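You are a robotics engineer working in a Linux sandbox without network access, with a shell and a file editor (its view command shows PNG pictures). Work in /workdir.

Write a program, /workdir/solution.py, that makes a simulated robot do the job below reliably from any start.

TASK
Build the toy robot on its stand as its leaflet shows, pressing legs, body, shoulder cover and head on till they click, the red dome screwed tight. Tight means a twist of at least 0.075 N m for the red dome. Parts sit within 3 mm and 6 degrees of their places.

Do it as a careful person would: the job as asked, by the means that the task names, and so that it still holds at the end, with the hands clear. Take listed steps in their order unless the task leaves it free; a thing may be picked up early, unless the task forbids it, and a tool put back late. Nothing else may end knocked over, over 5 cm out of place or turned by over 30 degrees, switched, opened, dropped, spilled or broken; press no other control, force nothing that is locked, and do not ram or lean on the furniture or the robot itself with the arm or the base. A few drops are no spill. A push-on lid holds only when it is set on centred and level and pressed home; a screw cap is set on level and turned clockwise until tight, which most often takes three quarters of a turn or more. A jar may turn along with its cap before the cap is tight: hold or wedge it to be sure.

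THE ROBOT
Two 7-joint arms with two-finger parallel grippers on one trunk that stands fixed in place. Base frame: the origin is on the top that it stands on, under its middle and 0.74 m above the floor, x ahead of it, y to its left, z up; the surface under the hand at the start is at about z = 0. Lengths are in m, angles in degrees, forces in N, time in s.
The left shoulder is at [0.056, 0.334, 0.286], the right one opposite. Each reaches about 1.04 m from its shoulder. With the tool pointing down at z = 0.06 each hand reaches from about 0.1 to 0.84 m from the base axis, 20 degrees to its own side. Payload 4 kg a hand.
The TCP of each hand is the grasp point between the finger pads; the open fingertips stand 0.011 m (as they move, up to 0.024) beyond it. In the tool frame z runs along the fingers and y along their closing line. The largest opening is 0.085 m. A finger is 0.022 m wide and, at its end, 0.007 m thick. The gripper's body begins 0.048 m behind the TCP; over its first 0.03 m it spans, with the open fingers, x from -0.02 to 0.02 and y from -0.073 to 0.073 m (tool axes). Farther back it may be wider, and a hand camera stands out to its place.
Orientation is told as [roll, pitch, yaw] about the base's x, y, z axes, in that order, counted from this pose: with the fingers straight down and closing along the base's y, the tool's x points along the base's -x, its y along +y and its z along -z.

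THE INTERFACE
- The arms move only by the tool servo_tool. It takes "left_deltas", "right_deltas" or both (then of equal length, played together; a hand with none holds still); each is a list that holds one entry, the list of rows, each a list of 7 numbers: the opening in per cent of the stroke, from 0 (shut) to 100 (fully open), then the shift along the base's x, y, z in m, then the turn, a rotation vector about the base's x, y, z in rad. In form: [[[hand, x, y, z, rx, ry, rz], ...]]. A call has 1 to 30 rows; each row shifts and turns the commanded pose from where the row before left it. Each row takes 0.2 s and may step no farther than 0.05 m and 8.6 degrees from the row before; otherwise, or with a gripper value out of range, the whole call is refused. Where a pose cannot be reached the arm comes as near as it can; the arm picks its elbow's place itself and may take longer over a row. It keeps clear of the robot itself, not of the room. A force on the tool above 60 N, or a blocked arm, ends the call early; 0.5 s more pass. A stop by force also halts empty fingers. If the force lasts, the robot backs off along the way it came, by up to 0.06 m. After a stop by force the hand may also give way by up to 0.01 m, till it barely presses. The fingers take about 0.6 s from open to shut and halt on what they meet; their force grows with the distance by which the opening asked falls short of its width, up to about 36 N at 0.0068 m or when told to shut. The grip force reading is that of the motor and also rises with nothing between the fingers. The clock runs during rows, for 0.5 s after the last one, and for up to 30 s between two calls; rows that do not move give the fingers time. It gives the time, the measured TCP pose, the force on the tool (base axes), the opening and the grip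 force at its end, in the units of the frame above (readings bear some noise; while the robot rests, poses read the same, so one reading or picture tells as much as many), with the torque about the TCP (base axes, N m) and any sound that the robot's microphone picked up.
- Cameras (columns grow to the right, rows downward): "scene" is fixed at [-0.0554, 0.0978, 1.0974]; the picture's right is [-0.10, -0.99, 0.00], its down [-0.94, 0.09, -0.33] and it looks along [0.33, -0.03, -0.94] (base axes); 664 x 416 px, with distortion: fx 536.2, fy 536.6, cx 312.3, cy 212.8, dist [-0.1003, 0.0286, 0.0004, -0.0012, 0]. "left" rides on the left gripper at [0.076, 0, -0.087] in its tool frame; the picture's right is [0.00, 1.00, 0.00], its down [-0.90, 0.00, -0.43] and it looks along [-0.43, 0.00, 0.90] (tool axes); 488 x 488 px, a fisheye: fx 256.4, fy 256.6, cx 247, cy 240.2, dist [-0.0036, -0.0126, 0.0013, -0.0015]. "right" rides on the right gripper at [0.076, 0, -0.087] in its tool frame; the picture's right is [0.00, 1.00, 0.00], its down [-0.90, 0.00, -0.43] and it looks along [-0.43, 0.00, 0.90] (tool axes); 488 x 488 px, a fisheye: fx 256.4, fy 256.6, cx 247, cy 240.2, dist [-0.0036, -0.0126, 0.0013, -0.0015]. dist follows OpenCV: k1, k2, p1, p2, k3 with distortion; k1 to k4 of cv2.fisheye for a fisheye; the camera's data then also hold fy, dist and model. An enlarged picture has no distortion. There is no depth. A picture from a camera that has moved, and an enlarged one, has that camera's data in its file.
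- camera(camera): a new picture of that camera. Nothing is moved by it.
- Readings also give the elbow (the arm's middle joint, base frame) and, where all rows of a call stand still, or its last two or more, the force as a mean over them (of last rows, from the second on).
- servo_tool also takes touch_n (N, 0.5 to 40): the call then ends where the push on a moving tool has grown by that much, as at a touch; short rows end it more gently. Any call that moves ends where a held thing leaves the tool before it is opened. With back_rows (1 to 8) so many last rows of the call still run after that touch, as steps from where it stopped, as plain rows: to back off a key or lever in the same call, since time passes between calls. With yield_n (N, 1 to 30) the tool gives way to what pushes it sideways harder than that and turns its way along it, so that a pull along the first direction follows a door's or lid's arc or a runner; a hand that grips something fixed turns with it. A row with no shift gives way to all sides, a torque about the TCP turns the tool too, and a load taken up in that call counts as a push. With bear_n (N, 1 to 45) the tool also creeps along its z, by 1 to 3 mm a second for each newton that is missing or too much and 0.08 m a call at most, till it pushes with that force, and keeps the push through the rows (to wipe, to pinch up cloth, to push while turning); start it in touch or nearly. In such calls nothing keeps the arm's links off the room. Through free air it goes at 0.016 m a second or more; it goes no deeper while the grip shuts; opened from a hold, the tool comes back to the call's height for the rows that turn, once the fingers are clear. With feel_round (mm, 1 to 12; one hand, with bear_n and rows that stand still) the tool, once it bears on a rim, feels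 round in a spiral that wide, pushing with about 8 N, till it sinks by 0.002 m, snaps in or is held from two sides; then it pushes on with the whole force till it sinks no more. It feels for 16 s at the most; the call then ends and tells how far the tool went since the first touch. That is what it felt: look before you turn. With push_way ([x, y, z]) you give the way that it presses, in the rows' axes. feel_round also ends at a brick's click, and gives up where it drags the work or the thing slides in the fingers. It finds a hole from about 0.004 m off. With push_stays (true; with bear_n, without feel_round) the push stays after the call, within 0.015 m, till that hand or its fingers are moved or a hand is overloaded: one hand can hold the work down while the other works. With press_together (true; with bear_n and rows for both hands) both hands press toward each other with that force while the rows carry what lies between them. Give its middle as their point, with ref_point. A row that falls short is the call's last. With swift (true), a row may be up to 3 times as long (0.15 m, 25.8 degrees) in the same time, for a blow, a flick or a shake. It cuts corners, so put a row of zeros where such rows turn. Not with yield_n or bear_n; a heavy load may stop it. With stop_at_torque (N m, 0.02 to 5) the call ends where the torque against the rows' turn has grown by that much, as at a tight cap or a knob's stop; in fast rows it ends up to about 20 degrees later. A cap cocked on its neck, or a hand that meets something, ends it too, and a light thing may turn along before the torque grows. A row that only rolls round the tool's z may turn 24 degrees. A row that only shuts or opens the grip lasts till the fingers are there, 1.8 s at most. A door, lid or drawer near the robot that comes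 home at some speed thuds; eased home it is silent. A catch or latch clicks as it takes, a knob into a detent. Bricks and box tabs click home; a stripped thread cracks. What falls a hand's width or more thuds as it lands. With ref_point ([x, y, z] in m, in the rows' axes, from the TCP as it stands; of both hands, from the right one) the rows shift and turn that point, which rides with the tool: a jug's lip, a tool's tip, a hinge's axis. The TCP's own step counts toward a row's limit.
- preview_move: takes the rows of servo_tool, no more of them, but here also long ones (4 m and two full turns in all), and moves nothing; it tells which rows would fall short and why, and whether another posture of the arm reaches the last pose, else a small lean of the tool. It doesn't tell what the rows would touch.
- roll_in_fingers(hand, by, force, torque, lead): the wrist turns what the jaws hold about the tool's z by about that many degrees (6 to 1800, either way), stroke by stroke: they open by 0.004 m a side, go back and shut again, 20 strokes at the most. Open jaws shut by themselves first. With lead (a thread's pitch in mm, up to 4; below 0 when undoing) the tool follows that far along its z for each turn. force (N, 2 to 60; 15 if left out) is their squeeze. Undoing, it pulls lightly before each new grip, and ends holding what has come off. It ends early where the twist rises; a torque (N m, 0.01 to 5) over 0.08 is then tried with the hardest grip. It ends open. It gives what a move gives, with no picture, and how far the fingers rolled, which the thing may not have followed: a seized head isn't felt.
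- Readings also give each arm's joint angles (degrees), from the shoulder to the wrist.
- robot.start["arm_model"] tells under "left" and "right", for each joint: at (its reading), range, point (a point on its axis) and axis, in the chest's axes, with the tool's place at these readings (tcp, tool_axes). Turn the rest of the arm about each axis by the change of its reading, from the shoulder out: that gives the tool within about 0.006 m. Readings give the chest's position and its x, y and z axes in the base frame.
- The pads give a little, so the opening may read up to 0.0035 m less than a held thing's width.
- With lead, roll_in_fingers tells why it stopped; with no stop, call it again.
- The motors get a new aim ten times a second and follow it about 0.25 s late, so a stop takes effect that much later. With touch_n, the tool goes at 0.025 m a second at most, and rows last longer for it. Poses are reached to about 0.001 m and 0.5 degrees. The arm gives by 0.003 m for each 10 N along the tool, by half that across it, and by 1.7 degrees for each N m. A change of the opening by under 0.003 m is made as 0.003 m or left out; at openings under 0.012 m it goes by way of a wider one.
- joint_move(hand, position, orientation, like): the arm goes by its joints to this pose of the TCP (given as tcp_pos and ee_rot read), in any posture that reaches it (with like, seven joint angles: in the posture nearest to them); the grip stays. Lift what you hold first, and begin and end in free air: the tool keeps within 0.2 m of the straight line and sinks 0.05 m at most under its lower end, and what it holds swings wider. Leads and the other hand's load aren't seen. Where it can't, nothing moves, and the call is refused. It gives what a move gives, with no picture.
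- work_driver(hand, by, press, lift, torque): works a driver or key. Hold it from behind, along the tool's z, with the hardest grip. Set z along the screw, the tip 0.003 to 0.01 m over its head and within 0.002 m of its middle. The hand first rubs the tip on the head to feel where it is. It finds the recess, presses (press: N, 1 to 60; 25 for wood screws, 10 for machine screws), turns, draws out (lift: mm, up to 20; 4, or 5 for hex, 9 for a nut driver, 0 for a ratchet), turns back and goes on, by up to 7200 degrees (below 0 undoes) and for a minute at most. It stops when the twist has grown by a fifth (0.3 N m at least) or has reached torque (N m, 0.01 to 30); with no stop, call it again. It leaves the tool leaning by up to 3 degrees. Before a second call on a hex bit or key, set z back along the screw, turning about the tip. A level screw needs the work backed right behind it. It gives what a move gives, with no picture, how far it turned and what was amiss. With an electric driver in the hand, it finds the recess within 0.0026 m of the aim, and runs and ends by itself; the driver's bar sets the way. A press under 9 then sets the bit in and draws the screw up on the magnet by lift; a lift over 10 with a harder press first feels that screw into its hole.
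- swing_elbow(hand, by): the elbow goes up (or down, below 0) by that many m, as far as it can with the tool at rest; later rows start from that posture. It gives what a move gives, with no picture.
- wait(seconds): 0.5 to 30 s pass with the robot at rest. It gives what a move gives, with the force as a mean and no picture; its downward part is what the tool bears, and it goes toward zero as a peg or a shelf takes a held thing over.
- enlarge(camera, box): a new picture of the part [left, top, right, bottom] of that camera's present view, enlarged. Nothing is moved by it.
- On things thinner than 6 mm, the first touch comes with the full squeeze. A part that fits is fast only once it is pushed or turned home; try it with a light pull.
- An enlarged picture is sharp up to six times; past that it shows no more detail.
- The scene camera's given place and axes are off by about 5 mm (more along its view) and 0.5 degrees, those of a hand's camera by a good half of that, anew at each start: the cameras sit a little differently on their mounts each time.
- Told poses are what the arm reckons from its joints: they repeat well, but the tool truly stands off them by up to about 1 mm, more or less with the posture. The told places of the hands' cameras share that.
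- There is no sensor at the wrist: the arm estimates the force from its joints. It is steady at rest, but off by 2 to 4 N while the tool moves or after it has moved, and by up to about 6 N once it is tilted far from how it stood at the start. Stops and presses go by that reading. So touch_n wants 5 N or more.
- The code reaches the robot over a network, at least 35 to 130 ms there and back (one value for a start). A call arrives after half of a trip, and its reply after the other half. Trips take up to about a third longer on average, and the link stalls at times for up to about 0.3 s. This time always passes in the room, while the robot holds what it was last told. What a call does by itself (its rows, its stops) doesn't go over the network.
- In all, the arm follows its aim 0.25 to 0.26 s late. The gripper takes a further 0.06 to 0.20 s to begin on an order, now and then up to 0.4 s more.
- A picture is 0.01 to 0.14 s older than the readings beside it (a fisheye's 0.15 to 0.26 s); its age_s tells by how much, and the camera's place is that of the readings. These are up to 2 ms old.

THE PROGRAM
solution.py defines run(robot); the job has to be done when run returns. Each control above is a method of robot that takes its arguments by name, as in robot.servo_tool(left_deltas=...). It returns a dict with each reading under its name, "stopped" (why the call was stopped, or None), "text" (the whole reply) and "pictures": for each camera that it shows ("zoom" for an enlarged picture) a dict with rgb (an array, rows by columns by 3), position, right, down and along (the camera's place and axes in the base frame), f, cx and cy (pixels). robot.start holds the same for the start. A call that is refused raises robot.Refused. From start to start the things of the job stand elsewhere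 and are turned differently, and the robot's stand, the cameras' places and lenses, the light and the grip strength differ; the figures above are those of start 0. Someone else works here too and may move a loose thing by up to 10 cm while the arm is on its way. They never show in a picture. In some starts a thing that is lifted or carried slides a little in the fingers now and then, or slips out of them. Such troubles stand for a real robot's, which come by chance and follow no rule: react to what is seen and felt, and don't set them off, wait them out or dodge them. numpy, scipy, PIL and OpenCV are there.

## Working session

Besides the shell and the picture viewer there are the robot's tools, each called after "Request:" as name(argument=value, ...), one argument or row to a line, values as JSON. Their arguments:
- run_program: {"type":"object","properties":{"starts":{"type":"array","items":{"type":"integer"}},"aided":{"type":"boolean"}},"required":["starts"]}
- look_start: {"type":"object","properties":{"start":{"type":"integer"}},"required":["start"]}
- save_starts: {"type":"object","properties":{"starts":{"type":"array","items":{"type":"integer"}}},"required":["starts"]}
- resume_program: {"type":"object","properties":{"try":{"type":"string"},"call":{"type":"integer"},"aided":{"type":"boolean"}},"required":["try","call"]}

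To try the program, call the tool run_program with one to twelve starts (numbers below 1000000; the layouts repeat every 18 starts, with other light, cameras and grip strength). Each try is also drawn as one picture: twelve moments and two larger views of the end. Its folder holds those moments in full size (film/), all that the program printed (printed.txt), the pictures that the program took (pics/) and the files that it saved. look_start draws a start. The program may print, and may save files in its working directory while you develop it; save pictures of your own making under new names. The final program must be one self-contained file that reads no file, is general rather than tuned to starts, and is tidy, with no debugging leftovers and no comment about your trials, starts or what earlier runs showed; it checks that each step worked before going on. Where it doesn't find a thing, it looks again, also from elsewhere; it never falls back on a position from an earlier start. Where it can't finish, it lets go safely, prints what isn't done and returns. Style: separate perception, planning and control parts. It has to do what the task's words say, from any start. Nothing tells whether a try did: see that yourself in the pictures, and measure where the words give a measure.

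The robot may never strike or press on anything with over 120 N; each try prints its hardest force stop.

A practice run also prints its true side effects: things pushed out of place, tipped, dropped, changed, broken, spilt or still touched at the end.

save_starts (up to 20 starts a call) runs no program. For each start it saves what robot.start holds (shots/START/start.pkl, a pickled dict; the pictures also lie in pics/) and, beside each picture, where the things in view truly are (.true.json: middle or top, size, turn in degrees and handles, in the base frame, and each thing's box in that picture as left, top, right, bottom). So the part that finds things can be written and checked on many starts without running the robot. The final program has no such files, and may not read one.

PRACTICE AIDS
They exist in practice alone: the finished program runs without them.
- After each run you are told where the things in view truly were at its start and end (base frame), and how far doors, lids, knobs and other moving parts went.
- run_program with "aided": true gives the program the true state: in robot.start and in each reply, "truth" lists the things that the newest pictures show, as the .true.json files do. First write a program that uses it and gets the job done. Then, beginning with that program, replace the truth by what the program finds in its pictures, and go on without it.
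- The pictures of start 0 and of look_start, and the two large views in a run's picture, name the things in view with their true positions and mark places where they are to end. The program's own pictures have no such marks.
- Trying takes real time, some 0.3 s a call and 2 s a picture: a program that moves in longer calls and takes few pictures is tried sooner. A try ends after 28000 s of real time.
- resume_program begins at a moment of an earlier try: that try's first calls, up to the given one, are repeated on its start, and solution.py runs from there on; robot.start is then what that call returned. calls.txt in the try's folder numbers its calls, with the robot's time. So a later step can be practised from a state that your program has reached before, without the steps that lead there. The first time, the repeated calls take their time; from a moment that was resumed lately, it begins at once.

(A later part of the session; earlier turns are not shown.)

```bash
cd /workdir/dev; ls; wc -l *.py; cat c_search.py
```

```text
a_geometry.py
b_models.py
b_shapes.py
both.sh
c_fit.py
c_search.py
c_track.py
d_kinematics.py
devfit.py
dv.py
e_grasps.py
e_plan.py
ed.py
ends.py
f_hand.py
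fake.py
final.py
g_crew.py
h_build.py
lg.sh
lib0.py
mk.sh
seg.sh
show.py
sm.sh
t_217.py
t_223.py
t_cal.py
t_detect.py
t_diag.py
t_drop.py
t_drop2.py
t_fail.py
t_green.py
t_hold.py
t_hold2.py
t_hold3.py
t_hold4.py
t_hold5.py
t_mem.py
t_miss.py
t_pick.py
t_plan.py
t_ref.py
t_rest.py
t_sur.py
t_view.py
tri.py
x_dev.py
x_hooks.py
x_shift.py
x_survey.py
   188 a_geometry.py
   110 b_models.py
   198 b_shapes.py
   199 c_fit.py
   467 c_search.py
    98 c_track.py
   260 d_kinematics.py
    91 devfit.py
    24 dv.py
    80 e_grasps.py
   470 e_plan.py
     7 ed.py
    12 ends.py
   189 f_hand.py
    11 fake.py
    22 final.py
   224 g_crew.py
   430 h_build.py
    45 lib0.py
    10 show.py
    20 t_217.py
    14 t_223.py
    14 t_cal.py
    28 t_detect.py
    19 t_diag.py
    33 t_drop.py
    18 t_drop2.py
    19 t_fail.py
    16 t_green.py
    29 t_hold.py
    13 t_hold2.py
    31 t_hold3.py
    25 t_hold4.py
    24 t_hold5.py
    24 t_mem.py
    13 t_miss.py
    20 t_pick.py
    35 t_plan.py
    16 t_ref.py
    18 t_rest.py
    12 t_sur.py
    15 t_view.py
    25 tri.py
    58 x_dev.py
    87 x_hooks.py
    10 x_shift.py
    40 x_survey.py
  3811 total


# ======================================================================================================================
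# Perception: the search for a shape's pose
# ======================================================================================================================

CHART_F, BEARINGS, UNKNOWN = 360.0, 8, 0.3
SURE = {'battery': 0.38, 'antenna': 0.33, 'dome': 0.35, 'toy': 0.27, 'post board': 0.33, 'slot board': 0.33}


def ramp(value, low, high):
    return np.clip((value - low) / (high - low), 0, 1)


def colour_maps(rgb):
    """For each colour, how well each pixel of a picture without colour cast agrees with it."""
    r, g, b = np.moveaxis(rgb, -1, 0)
    across, up = r - (g + b) / 2, 0.866 * (g - b)
    hue, light = np.degrees(np.arctan2(up, across)), rgb.max(-1)
    strength = np.hypot(across, up) / (light + 20)

    def band(middle, width):
        return ramp(np.abs((hue - middle + 180) % 360 - 180), width + 8, width)

    plain = ramp(strength, 0.3, 0.15)
    dull = np.maximum(plain, 0.8 * band(110, 45) * ramp(light, 110, 70))
    yellow = np.maximum(band(50, 10) * ramp(strength, 0.35, 0.55),
                        0.7 * band(48, 8) * ramp(strength, 0.12, 0.2) * ramp(light, 160, 200))
    return np.array([band(0, 14) * ramp(strength, 0.12, 0.3), band(215, 25) * ramp(strength, 0.1, 0.25),
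                     yellow, band(108, 50) * ramp(strength, 0.08, 0.2) * ramp(light, 12, 26), dull,
                     dull * ramp(light, 150, 100), band(36, 10) * ramp(strength, 0.15, 0.28),
                     np.full(hue.shape, 0.7)], np.float32)


def disc(radius):
    return cv2.getStructuringElement(cv2.MORPH_ELLIPSE, (2 * int(radius) + 1,) * 2)


def cloth_map(colours, millimetre):
    """The red and yellow patches that are too broad for any part; a millimetre is so many pixels."""
    found = []
    for colour in (RED, YELLOW):
        mask = cv2.morphologyEx(np.uint8(colours[colour] > 0.72), cv2.MORPH_CLOSE, disc(4 * millimetre))
        core = np.uint8(cv2.distanceTransform(mask, cv2.DIST_L2, 3) > 28 * millimetre)
        found.append(mask * (cv2.distanceTransform(1 - core, cv2.DIST_L2, 3) < 70 * millimetre))
        labels = cv2.connectedComponents(found[-1])[1]
        found[-1] = np.isin(labels, labels[core > 0])
    return np.any(found, 0)


class Chart:
    """A view at a coarse scale, as maps of colours and of the nearness to edges of each bearing."""

    def __init__(self, view):
        scale = CHART_F / view.f
        rgb = cv2.resize(view.rgb, None, fx=scale, fy=scale, interpolation=cv2.INTER_AREA).astype(np.float32)
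        self.centre, self.size = np.float32((view.centre + 0.5) * scale - 0.5), np.array(rgb.shape[1::-1])
        tones = tones_of(rgb, 0.6)
        across, down = (cv2.Sobel(tones, -1, *order, scale=0.25) for order in ((1, 0), (0, 1)))
        steps = [np.linalg.norm(np.cos(a) * down - np.sin(a) * across, axis=2)
                 for a in np.arange(BEARINGS) * np.pi / BEARINGS]
        edges = []
        for k, step in enumerate(steps):
            step = np.maximum(step - 1.2 * steps[k - BEARINGS // 2] - 0.015, 0)
            step *= ramp(step / (cv2.dilate(step, np.ones((3, 3))) + 1e-6), 0.5, 0.9)
            near = step = step / (step + 0.06)
            for share in (0.8, 0.55, 0.3, 0.12):
                step = cv2.dilate(step, np.uint8([[0, 1, 0], [1, 1, 1], [0, 1, 0]]))
                near = np.maximum(near, share * step)
            edges.append(near)
        edges = np.maximum(np.array(edges) - 0.5 * np.min(edges, 0), 0)
        self.hidden = np.pad(np.zeros(self.size[::-1] - 2, np.uint8), 1, constant_values=1)
        self.hidden |= self.covered(view, view.hand)
        colours = colour_maps(cv2.GaussianBlur(rgb, (0, 0), 0.6) / view.mount.cast)
        layers = *edges, *colours, cloth_map(colours, MM * CHART_F / view.eye[2])
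        self.maps = np.array([np.uint8(255 * np.where(self.hidden, UNKNOWN, layer)) for layer in layers])

    def covered(self, view, boxes):
        """The cells that the boxes cover."""
        mask = np.zeros(self.size[::-1], np.uint8)
        pixels = (view.project(boxes.corners())[0] + 0.5) * CHART_F / view.f
        for corners in np.clip(pixels, -5000, 5000).astype(np.int32).reshape(-1, 8, 2):
            cv2.fillConvexPoly(mask, cv2.convexHull(corners), 1)
        return mask

    def cells(self, plane):
        """The cells of points of the image plane."""
        u = np.clip(plane[..., 0] * CHART_F + (self.centre[0] + 0.5), 0, self.size[0] - 1).astype(np.int32)
        v = np.clip(plane[..., 1] * CHART_F + (self.centre[1] + 0.5), 0, self.size[1] - 1).astype(np.int32)
        return v * int(self.size[0]) + u

    def read(self, layer, cells):
        return self.maps.ravel()[cells + self.hidden.size * np.asarray(layer, np.int32)] * np.float32(1 / 255)


def cells_of(view, points):
    """The cells of the view's chart on which points fall, and which of them the view shows."""
    cells = view.chart.cells((view.project(points)[0] - view.centre) / view.f)
    return cells, view.chart.hidden.ravel()[cells] == 0


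class Sketches:
    """A few edge points and patches of a shape for each way of looking at it."""

    COUNT, EDGES, PATCHES = 150, 64, 20

    def __init__(self, shape):
        height, bearing = np.linspace(-1, 1, self.COUNT), np.arange(self.COUNT) * np.pi * (3 - np.sqrt(5))
        ways = np.c_[np.sqrt(1 - height ** 2)[:, None] * np.c_[np.cos(bearing), np.sin(bearing)], height]
        rows, self.ways = [], np.float32(ways.T)
        for way in ways:
            eye = shape.middle + 0.35 * way
            index, places, out = shape.silhouette(eye)
            tangents = shape.edges['tangent'][index]
            edges = self.spread(np.linalg.norm(np.cross(tangents, way), axis=1) * (0.6 + 0.4 * out.any(1)), self.EDGES)
            index, square = shape.facing(eye)
            patches = index[self.spread(square, self.PATCHES)] if len(index) else np.zeros(self.PATCHES, int)
            rows.append((places[edges], tangents[edges], shape.patches['place'][patches],
                         shape.patches['colour'][patches]))
        self.places, self.tangents, self.patches, self.colours = (np.float32(column) for column in zip(*rows))

    @staticmethod
    def spread(weights, count):
        """Picks by weight in such an order that the first few are spread evenly, too."""
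        shares = (0.3 + np.arange(count) * (np.sqrt(5) - 1) / 2) % 1
        return np.searchsorted(np.cumsum(weights), shares * weights.sum())


sketches_of = functools.cache(Sketches)


def resemblance(shape, T, views, detail=1.0, most=4):
    """How well the shape at each of the poses agrees with the edges and colours in its nearest views."""
    sketches, centres = sketches_of(shape), carry(T, [shape.middle])[:, 0]
    distances = np.array([np.where(cells_of(view, centres)[1], np.linalg.norm(centres - view.eye, axis=1), np.inf)
                          for view in views])
    used = np.isfinite(distances) & (distances <= np.sort(distances, 0)[min(most, len(views)) - 1])
    edges, patches = int(detail * Sketches.EDGES), int(detail * Sketches.PATCHES)
    total = np.zeros(len(T))
    for view, chosen in zip(views, used):
        for rows in np.array_split(np.nonzero(chosen)[0], chosen.sum() // 2000 + 1):
            seen = np.float32(inverse(view.camera) @ T[rows])
            R, p = np.ascontiguousarray(seen[:, :3, :3].transpose(0, 2, 1)), seen[:, None, :3, 3]
            aspect = ((-(R * p).sum(2) - np.float32(shape.middle)) @ sketches.ways).argmax(1)
            points, tangents = sketches.places[aspect, :edges] @ R + p, sketches.tangents[aspect, :edges] @ R
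            plane = points[..., :2] / points[..., 2:]
            along = tangents[..., :2] - plane * tangents[..., 2:]
            bearing = np.rint(np.arctan2(along[..., 1], along[..., 0]) * (BEARINGS / np.pi)).astype(np.int32) % BEARINGS
            points = sketches.patches[aspect, :patches] @ R + p
            colours = view.chart.read(BEARINGS + sketches.colours[aspect, :patches],
                                      view.chart.cells(points[..., :2] / points[..., 2:]))
            total[rows] += view.chart.read(bearing, view.chart.cells(plane)).mean(1) * (0.25 + 0.75 * colours.mean(1))
    return (total + 0.1) / (used.sum(0) + 0.5)


def jiggled(shape, T, shift, degrees, random, level=False):
    """The poses, each shifted and turned about the shape's middle at random; level ones stay level."""
    centres = carry(T, [shape.middle])[..., 0, :]
    size = random.uniform(0.15, 1.3, centres.shape[:-1] + (2,))
    R = rot(random.normal(size=centres.shape) * np.radians(degrees) * size[..., :1] * (EZ if level else 1))
    moved = centres + random.normal(size=centres.shape) * shift * size[..., 1:] * (1 - EZ if level else 1)
    return pose(R, moved - (R @ centres[..., None])[..., 0]) @ T


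def anneal(shape, T, rate, random, level, rounds=10, tries=20):
    """Lets each pose climb to the best rating near it; gives the poses and ratings, the best first."""
    rows = np.arange(len(T))
    for shift in np.geomspace(0.004, 0.0009, rounds):
        variants = np.repeat(T[:, None], tries, 1)
        variants[:, 1:] = jiggled(shape, variants[:, 1:], shift, np.degrees(2.4 * shift / shape.size), random, level)
        ratings = rate(variants.reshape(-1, 4, 4)).reshape(len(T), tries)
        T, best = variants[rows, ratings.argmax(1)], ratings.max(1)
    order = np.argsort(-best)
    return T[order], best[order]


def apart(shape, T, others):
    """How far the shape at the pose T is from lying as at each of the other poses (m)."""
    probes = np.array([shape.low, shape.high, (shape.low[0], shape.high[1], shape.high[2])])
    if not shape.turns:
        probes = probes * EZ
    mine = carry(T @ shape.likenesses(360), probes)
    return np.linalg.norm(carry(others, probes)[..., None, :, :] - mine, axis=-1).max(-1).min(-1)


def distinct(shape, T, count, gap, crowd):
    """The first poses that differ by the gap, with at most a crowd of them on one spot."""
    centres, kept = carry(T, [shape.middle])[:, 0], []
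    left = np.ones(len(T), bool)
    while left.any() and len(kept) < count:
        kept.append(left.argmax())
        near = np.linalg.norm(centres - centres[kept[-1]], axis=1) < 0.35 * shape.size
        if near[kept].sum() < crowd:
            near[near] = apart(shape, T[kept[-1]], T[near]) < gap
        left &= ~near
    return T[kept]


def lookalikes(shape, T):
    """The poses in which the shape's main piece fills about the same room."""
    main = shape.pieces[0]
    pivot = shape.middle if main.circular else main.centre
    turns = Rotation.create_group('O').as_matrix()
    turns = turns[(np.abs(np.log(np.abs(turns) @ main.half / main.half)) < 0.15).all(1)]
    return distinct(shape, T @ pose(turns, pivot - turns @ pivot), 8, 0.003, 8)


def edges_found(shape, T, view, blockers):
    """How many of the shape's edge points the view shows where they should be, and how many it should show."""
    outline = Outline(shape, T, view, blockers)
    return (outline.match(view.mount.doubt)[1] @ outline.weight, outline.weight.sum()) if len(outline) > 3 else (0, 0)


def evidence(shape, T, views, blockers):
    """The share of the expected edges and colours that the views show, and the sum of what speaks for the pose."""
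    edges, coloured, faces = np.zeros(2), 0.0, 0.0
    for view in views:
        counts, (index, square) = edges_found(shape, T, view, blockers), shape.facing(carry(inverse(T), [view.eye])[0])
        edges += counts
        if counts[1] and len(index):
            points = carry(T, shape.patches['place'][index])
            cells, shown = cells_of(view, points)
            square = square * (shown & ~view.blocked(points, blockers))
            coloured += view.chart.read(BEARINGS + shape.patches['colour'][index], cells) @ square
            faces += square.sum()
    share = edges[0] / (edges[1] + 8) * (0.25 + 0.75 * (coloured + 0.5) / (faces + 0.5))
    return share, (edges[0] - 0.3 * edges[1] - 2.0 * (faces - coloured)) * shape.step


class Thing:
    """A thing of some kind, where it is believed to be; a part is fast once it has clicked or is screwed tight."""

    def __init__(self, kind, T, share=1.0):
        self.kind, self.shape, self.pose, self.share, self.fast = kind, SHAPES[kind], T, share, False

    @property
    def boxes(self):
        return self.shape.boxes.at(self.pose)

    @property
    def middle(self):
        return carry(self.pose, [self.shape.middle])[0]

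    @property
    def hull(self):
        return carry(self.pose, self.shape.hull)

    def become(self, found):
        self.pose, self.share = found.pose, found.share


def sure(thing, margin=0.0):
    return thing.share > SURE.get(thing.kind, 0.45) + margin


def boxes_of(things):
    return Boxes.join(thing.boxes for thing in things)


def lattice(low, high, pitch):
    """Points on the table between two corners."""
    x, y = np.meshgrid(np.arange(low[0], high[0], pitch), np.arange(low[1], high[1], pitch))
    return np.stack([x, y, 0 * x], -1)


def top_heights(points, fixed):
    """The heights of the highest of the upright boxes over each point, or of the table."""
    tops = fixed.frames[:, 2, 3] + fixed.halves[:, 2]
    return in_batches(lambda some: np.max((fixed.grown(EZ).distances(some) < 0) * tops, -1, initial=0.0), points)


def tinted(views, points, colour):
    """The share of the views that show this colour at each point."""
    total, count = np.zeros((2,) + points.shape[:-1])
    for view in views:
        cells, shown = cells_of(view, points)
        total, count = total + shown * view.chart.read(BEARINGS + colour, cells), count + shown
    return total / np.maximum(count, 1)


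def busy(views, points, radius, known, past_cloths):
    """How clearly edges of crossing bearings, not those of the known boxes, lie within the radius of each point."""
    best = np.zeros(len(points))
    for view in views:
        chart, (cells, shown) = view.chart, cells_of(view, points)
        explained = chart.hidden | chart.covered(view, known) | (chart.maps[BEARINGS + CLOTH] > 127) * past_cloths
        layers = chart.maps[:BEARINGS] * (1 - cv2.dilate(explained.astype(np.uint8), disc(4)))
        window = np.ones((2 * int(radius * CHART_F / view.eye[2]) + 1,) * 2)
        near = np.array([cv2.dilate(cv2.blur(layer, (5, 5)), window) for layer in layers])
        best = np.maximum(best, shown * np.minimum(near, np.roll(near, BEARINGS // 2, 0)).max(0).ravel()[cells] / 255)
    return best


def plates_of(things):
    """The boards without their holders."""
    return Boxes.join(SHAPES['board'].boxes.at(thing.pose) for thing in things if thing.kind.endswith('board'))


def solids_of(things):
    """All boxes but those of the boards' plates."""
    return Boxes.join(thing.boxes[int(thing.kind.endswith('board')):] for thing in things)


def cores_of(things):
    """The room in which no part can be."""
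    return Boxes.join([plates_of(things), boxes_of(thing for thing in things if thing.kind in (*COUNTS, 'stand'))])


def level_guesses(kind, views, low, high, random):
    """Poses in which a furnishing of this kind could stand between two corners of the table."""
    spots, (rest, yaw, spread) = lattice(low, high, 0.008).reshape(-1, 3), FURNISHINGS[kind]
    offsets = 0.05 * (kind == 'toy') * turn(EZ, np.arange(0.0, 360, 60)) @ EX
    spots = spots[tinted(views, spots[:, None] + offsets, SHAPES[kind].pieces[0].colour).max(1) > 0.5]
    count = 60000 if len(spots) else 0
    return pose(turn(EZ, yaw + random.uniform(-spread, spread, count)), random.choice(spots, count)) @ rest


def upright_guesses(views, low, high, others, effort):
    """A round part standing at every spot where edges show."""
    spots = lattice(low, high, 0.002).reshape(-1, 3)
    spots = spots + top_heights(spots, plates_of(others))[:, None] * EZ
    parts = boxes_of(other for other in others if other.kind in COUNTS)
    return pose(p=spots[busy(views, spots + 0.03 * EZ, 0.015, parts, effort == 1) > 0.25])


def loose_guesses(kind, views, low, high, others, random, effort):
    """Poses in which a part could lie, going by its colour; only a greater effort looks by and on other things."""
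    shape, spots = SHAPES[kind], lattice(low, high, 0.004)
    colour, reach = shape.pieces[0].colour, 0.3 * shape.size * (kind == 'collar')
    likely = np.max([tinted(views, spots + (x, y, z), colour) for z in (0.015, 0.035)
                     for x, y in {(0, 0), (reach, 0), (0, reach)}], 0) > 0.3
    spots = spots[likely]
    known = others if effort == 1 else [other for other in others if other.shape.pieces[0].colour == colour]
    spots = spots[busy(views, spots + 0.015 * EZ, 0.35 * shape.size, solids_of(known), effort == 1) > 0.25]
    spots = spots[cores_of(known).clearance(spots + 0.015 * EZ) > 0]
    rests, margins = (np.array(column) for column in zip(*shape.rests))
    odds = (np.minimum(margins, 40) + 10) * np.where(rests[:, 2, 2] > 0.99, 3, 1)
    count = min(60000, 250 * len(spots))
    floors = [top_heights(spots, boxes) for boxes in (plates_of(others), boxes_of(others))]
    x, y, floor, top = random.choice(np.c_[spots[:, :2], np.transpose(floors)], count).T
    spots = np.c_[np.c_[x, y] + random.uniform(-0.002, 0.002, (count, 2)), 0 * x]
    leans = rot(random.normal(size=(count, 3)) * (0.22, 0.22, 0) * (random.random((count, 1)) < 0.5))
    T = pose(turn(EZ, random.uniform(0, 360, count)) @ leans, spots) @ random.choice(rests, count, p=odds / odds.sum())
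    floor = floor * np.where(angle(leans) > 4, random.random(count), 1)
    floor = np.where(random.random(count) < 0.3 * (effort > 1), top, floor)
    return shifted(T, (floor - shape.lowest(T))[:, None] * EZ)


def resting(kind):
    """What is known beforehand of the pose of a thing of this kind that is roughly placed."""
    return belief((0.01, 0.01, 1e-6), (1e-4, 1e-4, 10.0)) if kind in FURNISHINGS else belief(0.01, 15.0)


def plausibility(shape, T, views, detail=1.0, most=4):
    return resemblance(shape, T, views, detail, most) * ramp(shape.lowest(T), -0.012, -0.003)


def likeliest(shape, T, views, count, detail=0.3, most=1):
    """So many of the poses, the most plausible first."""
    return T[np.argsort(-plausibility(shape, T, views, detail, most))[:count]] if len(T) else T


def best_fits(kind, T, views, others, random, count, chains, rivals=()):
    """Refines the likeliest of the poses; gives the best of them and of the rivals that overlap nothing else."""
    shape, level, blockers = SHAPES[kind], kind in FURNISHINGS, boxes_of(others)
    cores = plates_of(others) if level else cores_of(others)
    rate = functools.partial(plausibility, shape, views=views)

    def free(poses, boxes):
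        return shape.boxes.at(poses).gap(boxes, 0.001) > -0.006

    T = likeliest(shape, likeliest(shape, T, views, 50 * chains), views, 15 * chains, 1.0, 4)
    T = distinct(shape, T[free(T, cores)], chains, 0.012, 10)
    if not len(T):
        return list(rivals)
    T = distinct(shape, anneal(shape, T, rate, random, level, 8, 14)[0], 3 * count + 3, 0.008, 3)
    if kind not in ('board', 'leaflet'):
        T = np.concatenate([lookalikes(shape, each) for each in T])
        T = T[T[:, 2, 2] > 0.99] if level else T
    fits = []
    T = distinct(shape, anneal(shape, T, rate, random, level)[0], 4 * count + 4, 0.004, 5)
    for each in [*T, *(rival.pose for rival in rivals)]:
        near = [view for view in views if cells_of(view, carry(each, shape.hull))[1].any()]
        each = fit(shape, each, near, blockers, 0.002, resting(kind))[0]
        fits.append((evidence(shape, each, near, blockers), each))
    found = []
    for (share, _), each in sorted(fits, key=lambda entry: -entry[0][1]):
        if len(found) < count and free(each, Boxes.join([cores, boxes_of(found)])):
            found.append(Thing(kind, each, share))
    return found


def seek(kind, views, low, high, others, random, count=1):
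    """Finds up to so many things of a kind between two corners of the table, trying harder if it is in doubt."""
    if kind in FURNISHINGS:
        return best_fits(kind, level_guesses(kind, views, low, high, random), views, others, random, count, 100)
    shape, sockets = SHAPES[kind], SOCKETS.get(kind, {})
    found = [Thing(kind, other.pose @ place, 0.0) for other in others for place in sockets.get(other.kind, ())]
    found = [thing for thing in found if np.all((low < thing.middle[:2]) & (thing.middle[:2] < high))]
    for effort in (1, 4):
        chains = 60 * effort + 30 * count
        T = [likeliest(shape, loose_guesses(kind, views, low, high, others, random, effort), views, 50 * chains)
             for _ in range(effort)]
        if not shape.turns:
            T.append(likeliest(shape, upright_guesses(views, low, high, others, effort), views, 50 * chains))
        found = best_fits(kind, np.concatenate(T), views, others, random, count, chains, found)
        if sum(map(sure, found)) == count:
            break
    return found


def calibrate(things, views, spreads):
    """Moves the cameras on their mounts, and the things with them, until all views agree."""
    mounts, starts = list(dict.fromkeys(view.mount for view in views)), [thing.pose for thing in things]
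    unknowns = mounts + views + things
    columns = dict(zip(unknowns, np.arange(6 * len(unknowns)).reshape(-1, 6)))
    for spread in spreads:
        normal, pull = np.zeros((6 * len(unknowns),) * 2), np.zeros(6 * len(unknowns))
        priors = ([(belief((0.0025, 0.0025, 0.005), 0.3), mount.offset, np.eye(4), np.zeros(3)) for mount in mounts]
                  + [(belief(0.0004, 0.05), view.sag, np.eye(4), np.zeros(3)) for view in views]
                  + [(resting(thing.kind), thing.pose, start, thing.middle) for thing, start in zip(things, starts)])
        for own, (prior, now, expected, centre) in zip(columns.values(), priors):
            normal[np.ix_(own, own)], pull[own] = prior, prior @ step_between(now, expected, centre)
        for thing in things:
            blockers = boxes_of(other for other in things if other is not thing)
            for outline in (Outline(thing.shape, thing.pose, view, blockers) for view in views):
                if len(outline) > 3:
                    view, (rows, misses, _) = outline.view, outline.equations(spread, thing.middle)
                    R = view.camera[:3, :3]
                    lens = -np.c_[rows[:, :3] @ R, np.cross(outline.points - view.eye, rows[:, :3]) @ R]
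                    rows, own = np.c_[lens, lens, rows], np.r_[columns[view.mount], columns[view], columns[thing]]
                    normal[np.ix_(own, own)] += rows.T @ rows
                    pull[own] += rows.T @ misses
        steps = dict(zip(unknowns, np.linalg.solve(normal, pull).reshape(-1, 6)))
        for mount in mounts:
            mount.offset, mount.doubt = mount.offset @ nudged(np.eye(4), steps[mount], np.zeros(3)), 0.0005
        for view in views:
            view.sag = view.sag @ nudged(np.eye(4), steps[view], np.zeros(3))
        for thing in things:
            thing.pose = nudged(thing.pose, steps[thing], thing.middle)


def find_boards(views, random):
    """The two boards with their holders; the cameras are calibrated on them."""
    def weight(board):
        return evidence(board.shape, board.pose, views, NOTHING)[1]

    plates = seek('board', views, (0.15, -0.4), (0.45, 0.95), [], random, 2)
    calibrate(plates, views, np.geomspace(0.012, 0.0006, 12))
    options = [[max((Thing(kind, plate.pose @ flip) for flip in plate.shape.likenesses()), key=weight)
                for kind, plate in zip(('post board', 'slot board'), order)] for order in (plates, plates[::-1])]
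    boards = max(options, key=lambda option: sum(map(weight, option)))
    calibrate(boards, views, np.geomspace(0.003, 0.0005, 5))
    return [board for board in boards if evidence(board.shape, board.pose, views, NOTHING)[0] > 0.3]


def find_cloths(views, low, high, things):
    """Upright boxes round the room that the cloths may take, going by their outlines in the views."""
    pitch = 0.012
    grid = lattice(np.subtract(low, 0.15), np.add(high, 0.15), pitch)
    spots, heights = grid.reshape(-1, 3), np.zeros(grid[..., 0].size)
    for z in np.arange(0.01, 0.075, 0.015):
        cloth = tinted(views, spots + z * EZ, CLOTH) > 0.6
        heights[cloth & (heights > z - 0.011) & (boxes_of(things).clearance(spots + z * EZ) > 0.006)] = z + 0.01
    inward = cv2.distanceTransform(np.uint8(heights > 0).reshape(grid.shape[:2]), cv2.DIST_L2, 3).ravel() * pitch
    spots, heights = spots[heights > 0], np.minimum(heights, 0.008 + 0.6 * inward)[heights > 0]
    return Boxes(pose(p=spots + heights[:, None] * EZ / 2), np.c_[np.full((len(spots), 2), pitch / 2), heights / 2])
```

```bash
cd /workdir/dev; cat c_track.py
```

```text
# ======================================================================================================================
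# Perception: keeping track of things that have been found
# ======================================================================================================================

def refit(thing, views, others, prior, spread=0.002):
    """The thing where the views show it, near where it is believed to be; a narrow fit is less led by shadows."""
    blockers = boxes_of(others)
    poses = [fit(thing.shape, thing.pose, views, blockers, reach, prior)[0] for reach in sorted({spread, 0.001})]
    return max((Thing(thing.kind, T, evidence(thing.shape, T, views, blockers)[0]) for T in poses),
               key=lambda option: option.share)


def reconsider(thing, views, others):
    """The best fit of the thing and of the poses that look like its own."""
    def weight(option):
        return evidence(option.shape, option.pose, views, boxes_of(others))[1]

    poses = lookalikes(thing.shape, thing.pose)
    poses = poses[poses[:, 2, 2] > 0.99] if thing.kind in FURNISHINGS else poses
    return max((refit(Thing(thing.kind, T), views, others, resting(thing.kind), 0.003) for T in poses), key=weight)


def toy_on(stand, parts):
    """The stand with the parts that are built on it, as one thing."""
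    SHAPES['toy'] = Shape(*[piece.moved(inverse(stand.pose) @ thing.pose) for thing in [stand, *parts]
                            for piece in thing.shape.pieces], step=3.0)
    return Thing('toy', stand.pose)


def nearby(thing, views, others, random):
    """The best fit of the thing within a few centimetres."""
    T = jiggled(thing.shape, np.repeat(thing.pose[None], 40000, 0), 0.01, 20, random, thing.kind in FURNISHINGS)
    return max([thing, *best_fits(thing.kind, T, views, others, random, 1, 60)], key=lambda option: option.share)


def showing(things, view, others):
    """The share of the things' edges that a view shows just where they are believed to be, and their number."""
    found, expected = np.sum([edges_found(thing.shape, thing.pose, view, boxes_of(others)) for thing in things], 0)
    return found / (expected + 8), found


class Imprint:
    """The edges of a held thing just where one view showed them; later views are compared with that."""

    def __init__(self, thing, tool, view, others):
        self.kind, self.shape, self.others = thing.kind, thing.shape, others
        self.edges, self.middle = thing.shape.edges, thing.shape.middle
        self.first = refit(thing, [view], others, held_belief(tool, thing.middle - view.eye, 0.03), 0.001)
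        outline = Outline(thing.shape, self.first.pose, view, boxes_of(others))
        (miss, quality), across = outline.match(0.0007), unit(outline.pulls()) @ thing.pose[:3, :3]
        columns = outline.index, outline.local + miss[:, None] * across, outline.outward[:, None] * across
        self.points = [column[quality > 0.25] for column in columns]

    def __len__(self):
        return len(self.points[0])

    def silhouette(self, _eye):
        return self.points

    def recurring(self, T, view):
        """The thing at the pose T, with the share of the edges that a view shows again there."""
        outline = Outline(self, T, view, boxes_of(self.others))
        found = (outline.match(0.00015)[1] > 0.12) @ outline.weight if len(outline) > 3 else 0.0
        return Thing(self.kind, T, found / (max(outline.weight.sum(), 0.5 * len(self)) + 1))

    def slides(self, T, tool, view):
        """The poses that suit the view best, of those that a slide and a turn between the pads would give."""
        axes, centre = tool[:3, :3], tool[:3, 3]
        shifts = np.stack(np.meshgrid(np.arange(-15, 16), 0, np.arange(-15, 16)), -1).reshape(-1, 3) * MM @ axes.T
        R = turn(axes[:, 1], np.arange(-39.0, 40, 3))[:, None]
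        T = pose(R, centre + shifts - R @ centre).reshape(-1, 4, 4) @ T
        return distinct(self.shape, T[np.argsort(-resemblance(self.shape, T, [view]))[:400]], 10, 0.002, 10)

    def follow(self, T, tool, view):
        """The thing as a view shows it; the farther that is from the pose T, the better it has to suit."""
        def worth(option):
            turned, moved = angle(inverse(T) @ option.pose), apart(self.shape, T, option.pose)
            return option.share - min(0.025 * turned, 0.08) - min(10 * moved, 0.08)

        def fitted(start, spread, degrees, deep=0.05 * MM):
            prior = held_belief(tool, carry(T, [self.middle])[0] - view.eye, degrees, deep)
            return self.recurring(fit(self, start, [view], boxes_of(self.others), spread, prior)[0], view)

        near = max(self.recurring(T, view), fitted(T, 0.001, 0.03), fitted(T, 0.002, 0.03), key=worth)
        near = max(near, fitted(near.pose, 0.002, 2.0), key=worth)
        starts = self.slides(T, tool, view) if worth(near) < 0.68 and len(self) > 35 else []
        far = [fitted(start, 0.0012, 4.0, 0.003) for start in starts]
        note('follow', len(self), round(near.share, 2), np.round([option.share for option in far], 2))
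        return max([near, *(option for option in far if option.share > 0.72)], key=worth)


def held_belief(tool, sight, degrees, deep=0.05 * MM):
    """How a held thing may have moved: it turns about the closing line only, and one view shows little of its depth."""
    prior = belief(0.001, (min(degrees, 0.5), degrees, min(degrees, 0.5)), tool[:3, :3])
    prior[:3, :3] += np.outer(unit(sight), unit(sight)) * (1 / deep ** 2 - 1 / 0.001 ** 2)
    return prior
```

```bash
cd /workdir/dev; cat g_crew.py
```

```text
class Crew:
    """Moves the two arms clear of everything; one is parked while the other works."""

    def __init__(self, robot, bench):
        readings = dict(robot.start)
        self.bench, self.hands = bench, {side: Hand(robot, side, readings) for side in PARKING}
        chains = {side: hand.chain for side, hand in self.hands.items()}
        self.arms, self.active = {side: Arm(side, chains) for side in chains}, None

    def other(self, hand):
        return next(other for other in self.hands.values() if other is not hand)

    def obstacles(self, hand):
        other = self.other(hand)
        return Boxes.join([self.bench.obstacles(hand.load), other.chain.boxes(other.posture)])

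    def engage(self, side):
        """The hand of this side, once the other one is out of its way."""
        hand = self.hands[side]
        if self.active != side:
            self.park(self.other(hand))
            self.active = side
        return hand

    def park(self, hand):
        if not self.travel(hand, PARKING[hand.side]):
            raise Setback(f'the {hand.side} arm finds no way out')

    def reach(self, hand, tool):
        """Brings the tool to a pose in free air, in an easy posture; tells whether there was a way."""
        obstacles = self.obstacles(hand)
        _, postures, awkward = hand.chain.postures(tool[None])
        costs = 2 * awkward + 0.3 * np.abs(postures - hand.posture).max(1)
        usable = hand.chain.room(postures, obstacles, hand.boxes) > 0.015
        return any(self.travel(hand, q) for q in postures[usable][np.argsort(costs[usable])][:3])

    def travel(self, hand, posture):
        """Goes to a posture by the joints; tells whether there was a way."""
        for attempt in range(4):
            if np.abs(hand.posture - posture).max() < 0.005:
                return True
            router = Router(hand.chain, self.obstacles(hand), hand.boxes, [hand.posture, posture], attempt)
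            way = router.route(roundabout=attempt > 1) or []
            stages = [q for a, b in zip([hand.posture] + way, way) for q in router.pieces(a, b)]
            if way and all(map(hand.swing, stages)):
                return True
        return False

    def can_glide(self, hand, goal):
        """Whether the straight way to a tool pose is within reach and well clear."""
        tools = shifted(goal, np.linspace(0.8, 0, 5)[:, None] * (hand.tool - goal)[:3, 3])
        way = hand.chain.follow(hand.posture, tools)
        if way is None:
            return False
        gaps = hand.chain.room(way, self.obstacles(hand), hand.boxes)
        return gaps.min() > min(gaps[0] - 0.001, 0.012)


NEARBY = MM * np.array(list(itertools.product(range(-105, 106, 35), range(-105, 106, 35), (0, 40))))


def edges_shown(things, focus, tool, blockers):
    """How many edge points of the things near the focus the camera sees from a tool pose."""
    eye = carry(tool, [CAMERA_PLACE])[0]
    points = np.concatenate([carry(thing.pose, thing.shape.silhouette(carry(inverse(thing.pose), [eye])[0])[1])
                             for thing in things])
    local = (points - eye) @ tool[:3, :3] @ CAMERA_AXES
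    points = points[(np.abs(points - focus).max(1) < 0.05) & (np.abs(local[:, :2]).max(1) < 0.75 * local[:, 2])]
    return (~blockers.hide(points, eye)).sum() if len(points) else 0


class Scout:
    """Takes the pictures from which the bench is kept up to date."""

    ROWS = {'right': ((0.0, 0.22, (0.05, -0.15, -0.35)), (180.0, 0.42, (-0.42, -0.22, -0.02))),
            'left': ((0.0, 0.22, (0.85, 0.65, 0.45, 0.25)), (180.0, 0.42, (0.15, 0.35, 0.55, 0.75, 0.92)))}

    def __init__(self, crew):
        self.crew, self.bench, self.random = crew, crew.bench, np.random.default_rng(1)

    def overhead(self, side, x, y, yaw, lean=7.0):
        """A list with a wide view from high above this spot, or an empty one if it is out of reach."""
        hand = self.crew.engage(side)
        for ahead, spin in itertools.product((0.0, 0.04, -0.04), (0, 25, -25)):
            R = turn(EZ, yaw + spin) @ turn(EY, lean) @ TOOL_DOWN
            if self.crew.reach(hand, pose(R, (x + ahead, y, 0.36) - R @ CAMERA_PLACE)):
                hand.rest()
                return [hand.photograph((0, -0.33), 0.66, 2)]
        return []

    def sweep(self, low=-1.0, high=1.0, shift=0.0, lean=7.0):
        """Wide views of the table between two values of y; leaning more, they show its front and back."""
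        return [view for side, rows in self.ROWS.items() for yaw, x, ys in rows for y in ys if low < y < high
                for view in self.overhead(side, x + shift / 3, y + shift, yaw, lean)]

    def survey(self):
        """Finds everything on the table, and where the cameras sit on their mounts."""
        bench, views = self.bench, self.sweep()
        for hand in self.crew.hands.values():
            hand.mount.cast = colour_cast([view for view in views if view.mount is hand.mount])
        for attempt in range(4):
            views += self.sweep(shift=0.08) if attempt == 2 else []
            things = find_boards(views, self.random)
            if len(things) == 2:
                low, high = np.sort([board.middle for board in things], 0)
                things += seek('stand', views, low - 0.2 * EX, high + 0.2 * EX, things, self.random)
            if len(things) == 3 and things[2].share > 0.3:
                break
        else:
            raise Setback('the stand and the boards were not found')
        calibrate(things, views, np.geomspace(0.002, 0.0004, 4))
        bench.things, stand = things, things[2]
        bench.low, bench.high = np.array([0.02, low[1] - 0.24]), np.array([0.53, high[1] + 0.24])
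        for kind, count in COUNTS.items():
            bench.things += seek(kind, views, bench.low, bench.high, bench.things, self.random, count)
        bench.clutter = find_cloths(views, bench.low, bench.high, bench.things)
        self.find_leaflet(stand.middle[1])
        close = self.views_of(stand, heading(stand.pose[:3, 1]))
        stand.become(reconsider(stand, close, bench.others(stand)))
        other = self.crew.other(self.crew.hands[self.crew.active])
        sample_part = min(bench.of_kind('hip') + bench.of_kind('cover') + bench.of_kind('head') + [stand],
                          key=lambda thing: np.linalg.norm(thing.middle[:2] - other.chain.shoulder[:2] - (0.3, 0)))
        close += self.views_of(sample_part, 0.0, [other.side])
        calibrate([thing for thing in bench.things if sure(thing) or thing.kind in FURNISHINGS], views + close,
                  np.geomspace(0.0015, 0.0004, 4))
        hook('survey', self, views, close)

    def find_leaflet(self, y):
        """Looks ahead for the leaflet, which leans behind the work."""
        hand, views, R = self.crew.engage('left'), [], turn(EY, -22.0) @ TOOL_DOWN
        for aside in (0.12, -0.08):
            if any(self.crew.reach(hand, pose(R, (x, y + aside, 0.36) - R @ CAMERA_PLACE)) for x in (0.26, 0.3)):
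                hand.rest()
                views.append(hand.photograph((0, -0.2), 0.75, 2))
        rest, yaw, spread = FURNISHINGS['leaflet']
        spots = self.random.uniform((0.42, y - 0.15, 0), (0.56, y + 0.25, 0), (40000, 3))
        T = pose(turn(EZ, yaw + self.random.uniform(-spread, spread, len(spots))), spots) @ rest
        self.bench.things += best_fits('leaflet', T, views, self.bench.things, self.random, 1, 60)
        hook('leaflet', self, views)

    def views_of(self, thing, bearing, sides=None):
        """Close views of a thing from this bearing and from the opposite one, by the hand that is best placed."""
        crew, obstacles, views = self.crew, self.bench.obstacles(thing), []
        distance = max(0.17, 1.05 * thing.shape.size)

        def viewpoint(side, turned):
            return crew.arms[side].viewpoint(thing, bearing + turned, distance, Boxes.join([obstacles, thing.boxes]),
                                             obstacles, crew.hands[side].posture)

        costs = {side: [viewpoint(side, turned)[0] for turned in (0, 180)] for side in sides or crew.hands}
        side = min(costs, key=lambda side: np.minimum(costs[side], 9).sum() + 2.0 * (side != crew.active))
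        hand = crew.engage(side)
        hand.set_opening(STROKE)
        for turned in 180 * np.argsort(costs[side]):
            posture = viewpoint(side, turned)[1]
            if posture is not None and crew.travel(hand, posture):
                views.append(hand.look_at(thing.middle + 1.1 * (thing.hull - thing.middle)))
        return views

    def side_views(self, hand, things, focus):
        """Two views of the things round a focus, from near the hand's place and with the tool turned as it is."""
        tool, others = hand.tool, boxes_of(self.bench.others(hand.load, *things)).grown(-0.6 * MM)
        goals, mask = shifted(tool, NEARBY), Boxes.join([hand.mask, hand.cargo])
        eyes = carry(goals, [CAMERA_PLACE])[:, 0]
        counts = [edges_shown(things, focus, goal, Boxes.join([mask.at(goal), others])) for goal in goals]
        worth, sights = np.sqrt(counts) / (1 + 3 * np.linalg.norm(NEARBY, axis=1)), unit(focus - eyes)
        pairs = np.triu(np.outer(worth, worth) * np.minimum(np.linalg.norm(sights[:, None] - sights, axis=2), 0.55))
        reachable = functools.cache(lambda k: self.crew.can_glide(hand, goals[k]))
        ranked = zip(*np.unravel_index(np.argsort(-pairs, axis=None), pairs.shape))
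        corners = np.concatenate([thing.hull for thing in things])
        corners, views = np.clip(corners, focus - 0.045, focus + 0.045), []
        for k in next((pair for pair in ranked if all(map(reachable, pair))), ()):
            hand.glide(goals[k])
            views.append(hand.past_load(hand.look_at(corners)))
            hand.glide(tool)
        return views

    def examine(self, thing, riders=()):
        """Makes sure how a thing lies, and looks for it if it is not there; tells whether it was found."""
        others, last = self.bench.others(thing, *riders), thing.pose
        for attempt in range(int(not thing.share), 4):
            if attempt and not self.search(thing, others, attempt - 1):
                continue
            axis = thing.pose[:3, 2 if abs(thing.pose[2, 1]) > 0.7 else 1]
            views = self.views_of(thing, heading(axis) + 30 * (attempt % 2))
            found = reconsider(thing, views, others) if views else Thing(thing.kind, thing.pose, 0.0)
            if views and not sure(found, 0.12 * (thing.kind in COUNTS)):
                found = nearby(found, views, others, self.random)
            hook('examine', self, thing, found, views)
            thing.become(found)
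            if sure(thing):
                return True
        thing.become(Thing(thing.kind, last, 0.0))
        return False

    def follow_board(self, board):
        """Finds a board again that has been moved; the parts on it are taken to have gone along."""
        plate, back = plates_of([board]).grown(0.1 * EZ), inverse(board.pose)
        riders = [part for part in self.bench.things if part.kind in COUNTS and plate.clearance(part.middle[None]) < 0]
        board.share = 0.1
        self.examine(board, riders)
        for part in riders:
            part.pose = board.pose @ back @ part.pose

    def search(self, thing, others, effort):
        """Looks for a thing round where it was, or with more effort all over the table; tells if it may be seen."""
        bench, (x, y, _), margin = self.bench, thing.middle, np.array([0.03 + 0.1 * (effort > 1), 0.05 + 0.1 * effort])
        low, high = bench.low - margin, bench.high + margin
        if effort == 0:
            side = 'left' if y > 0 else 'right'
            views = self.overhead(side, max(x - 0.08, 0.15), y, 0) + self.overhead(side, min(x + 0.1, 0.44), y, 180)
            low, high = np.maximum((x - 0.17, y - 0.17), low), np.minimum((x + 0.17, y + 0.17), high)
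        else:
            views = self.sweep(low[1], high[1], self.random.uniform(-0.07, 0.07), 30.0 if effort > 1 else 7.0)
        others = [other for other in others if other.kind in FURNISHINGS or sure(other)]
        for found in seek(thing.kind, views, low, high, others, self.random) if views else []:
            hook('search', self, thing, found, views)
            if found.share > 0.15:
                thing.become(found)
                bench.low[1], bench.high[1] = min(bench.low[1], found.middle[1]), max(bench.high[1], found.middle[1])
                return True
        return False
```

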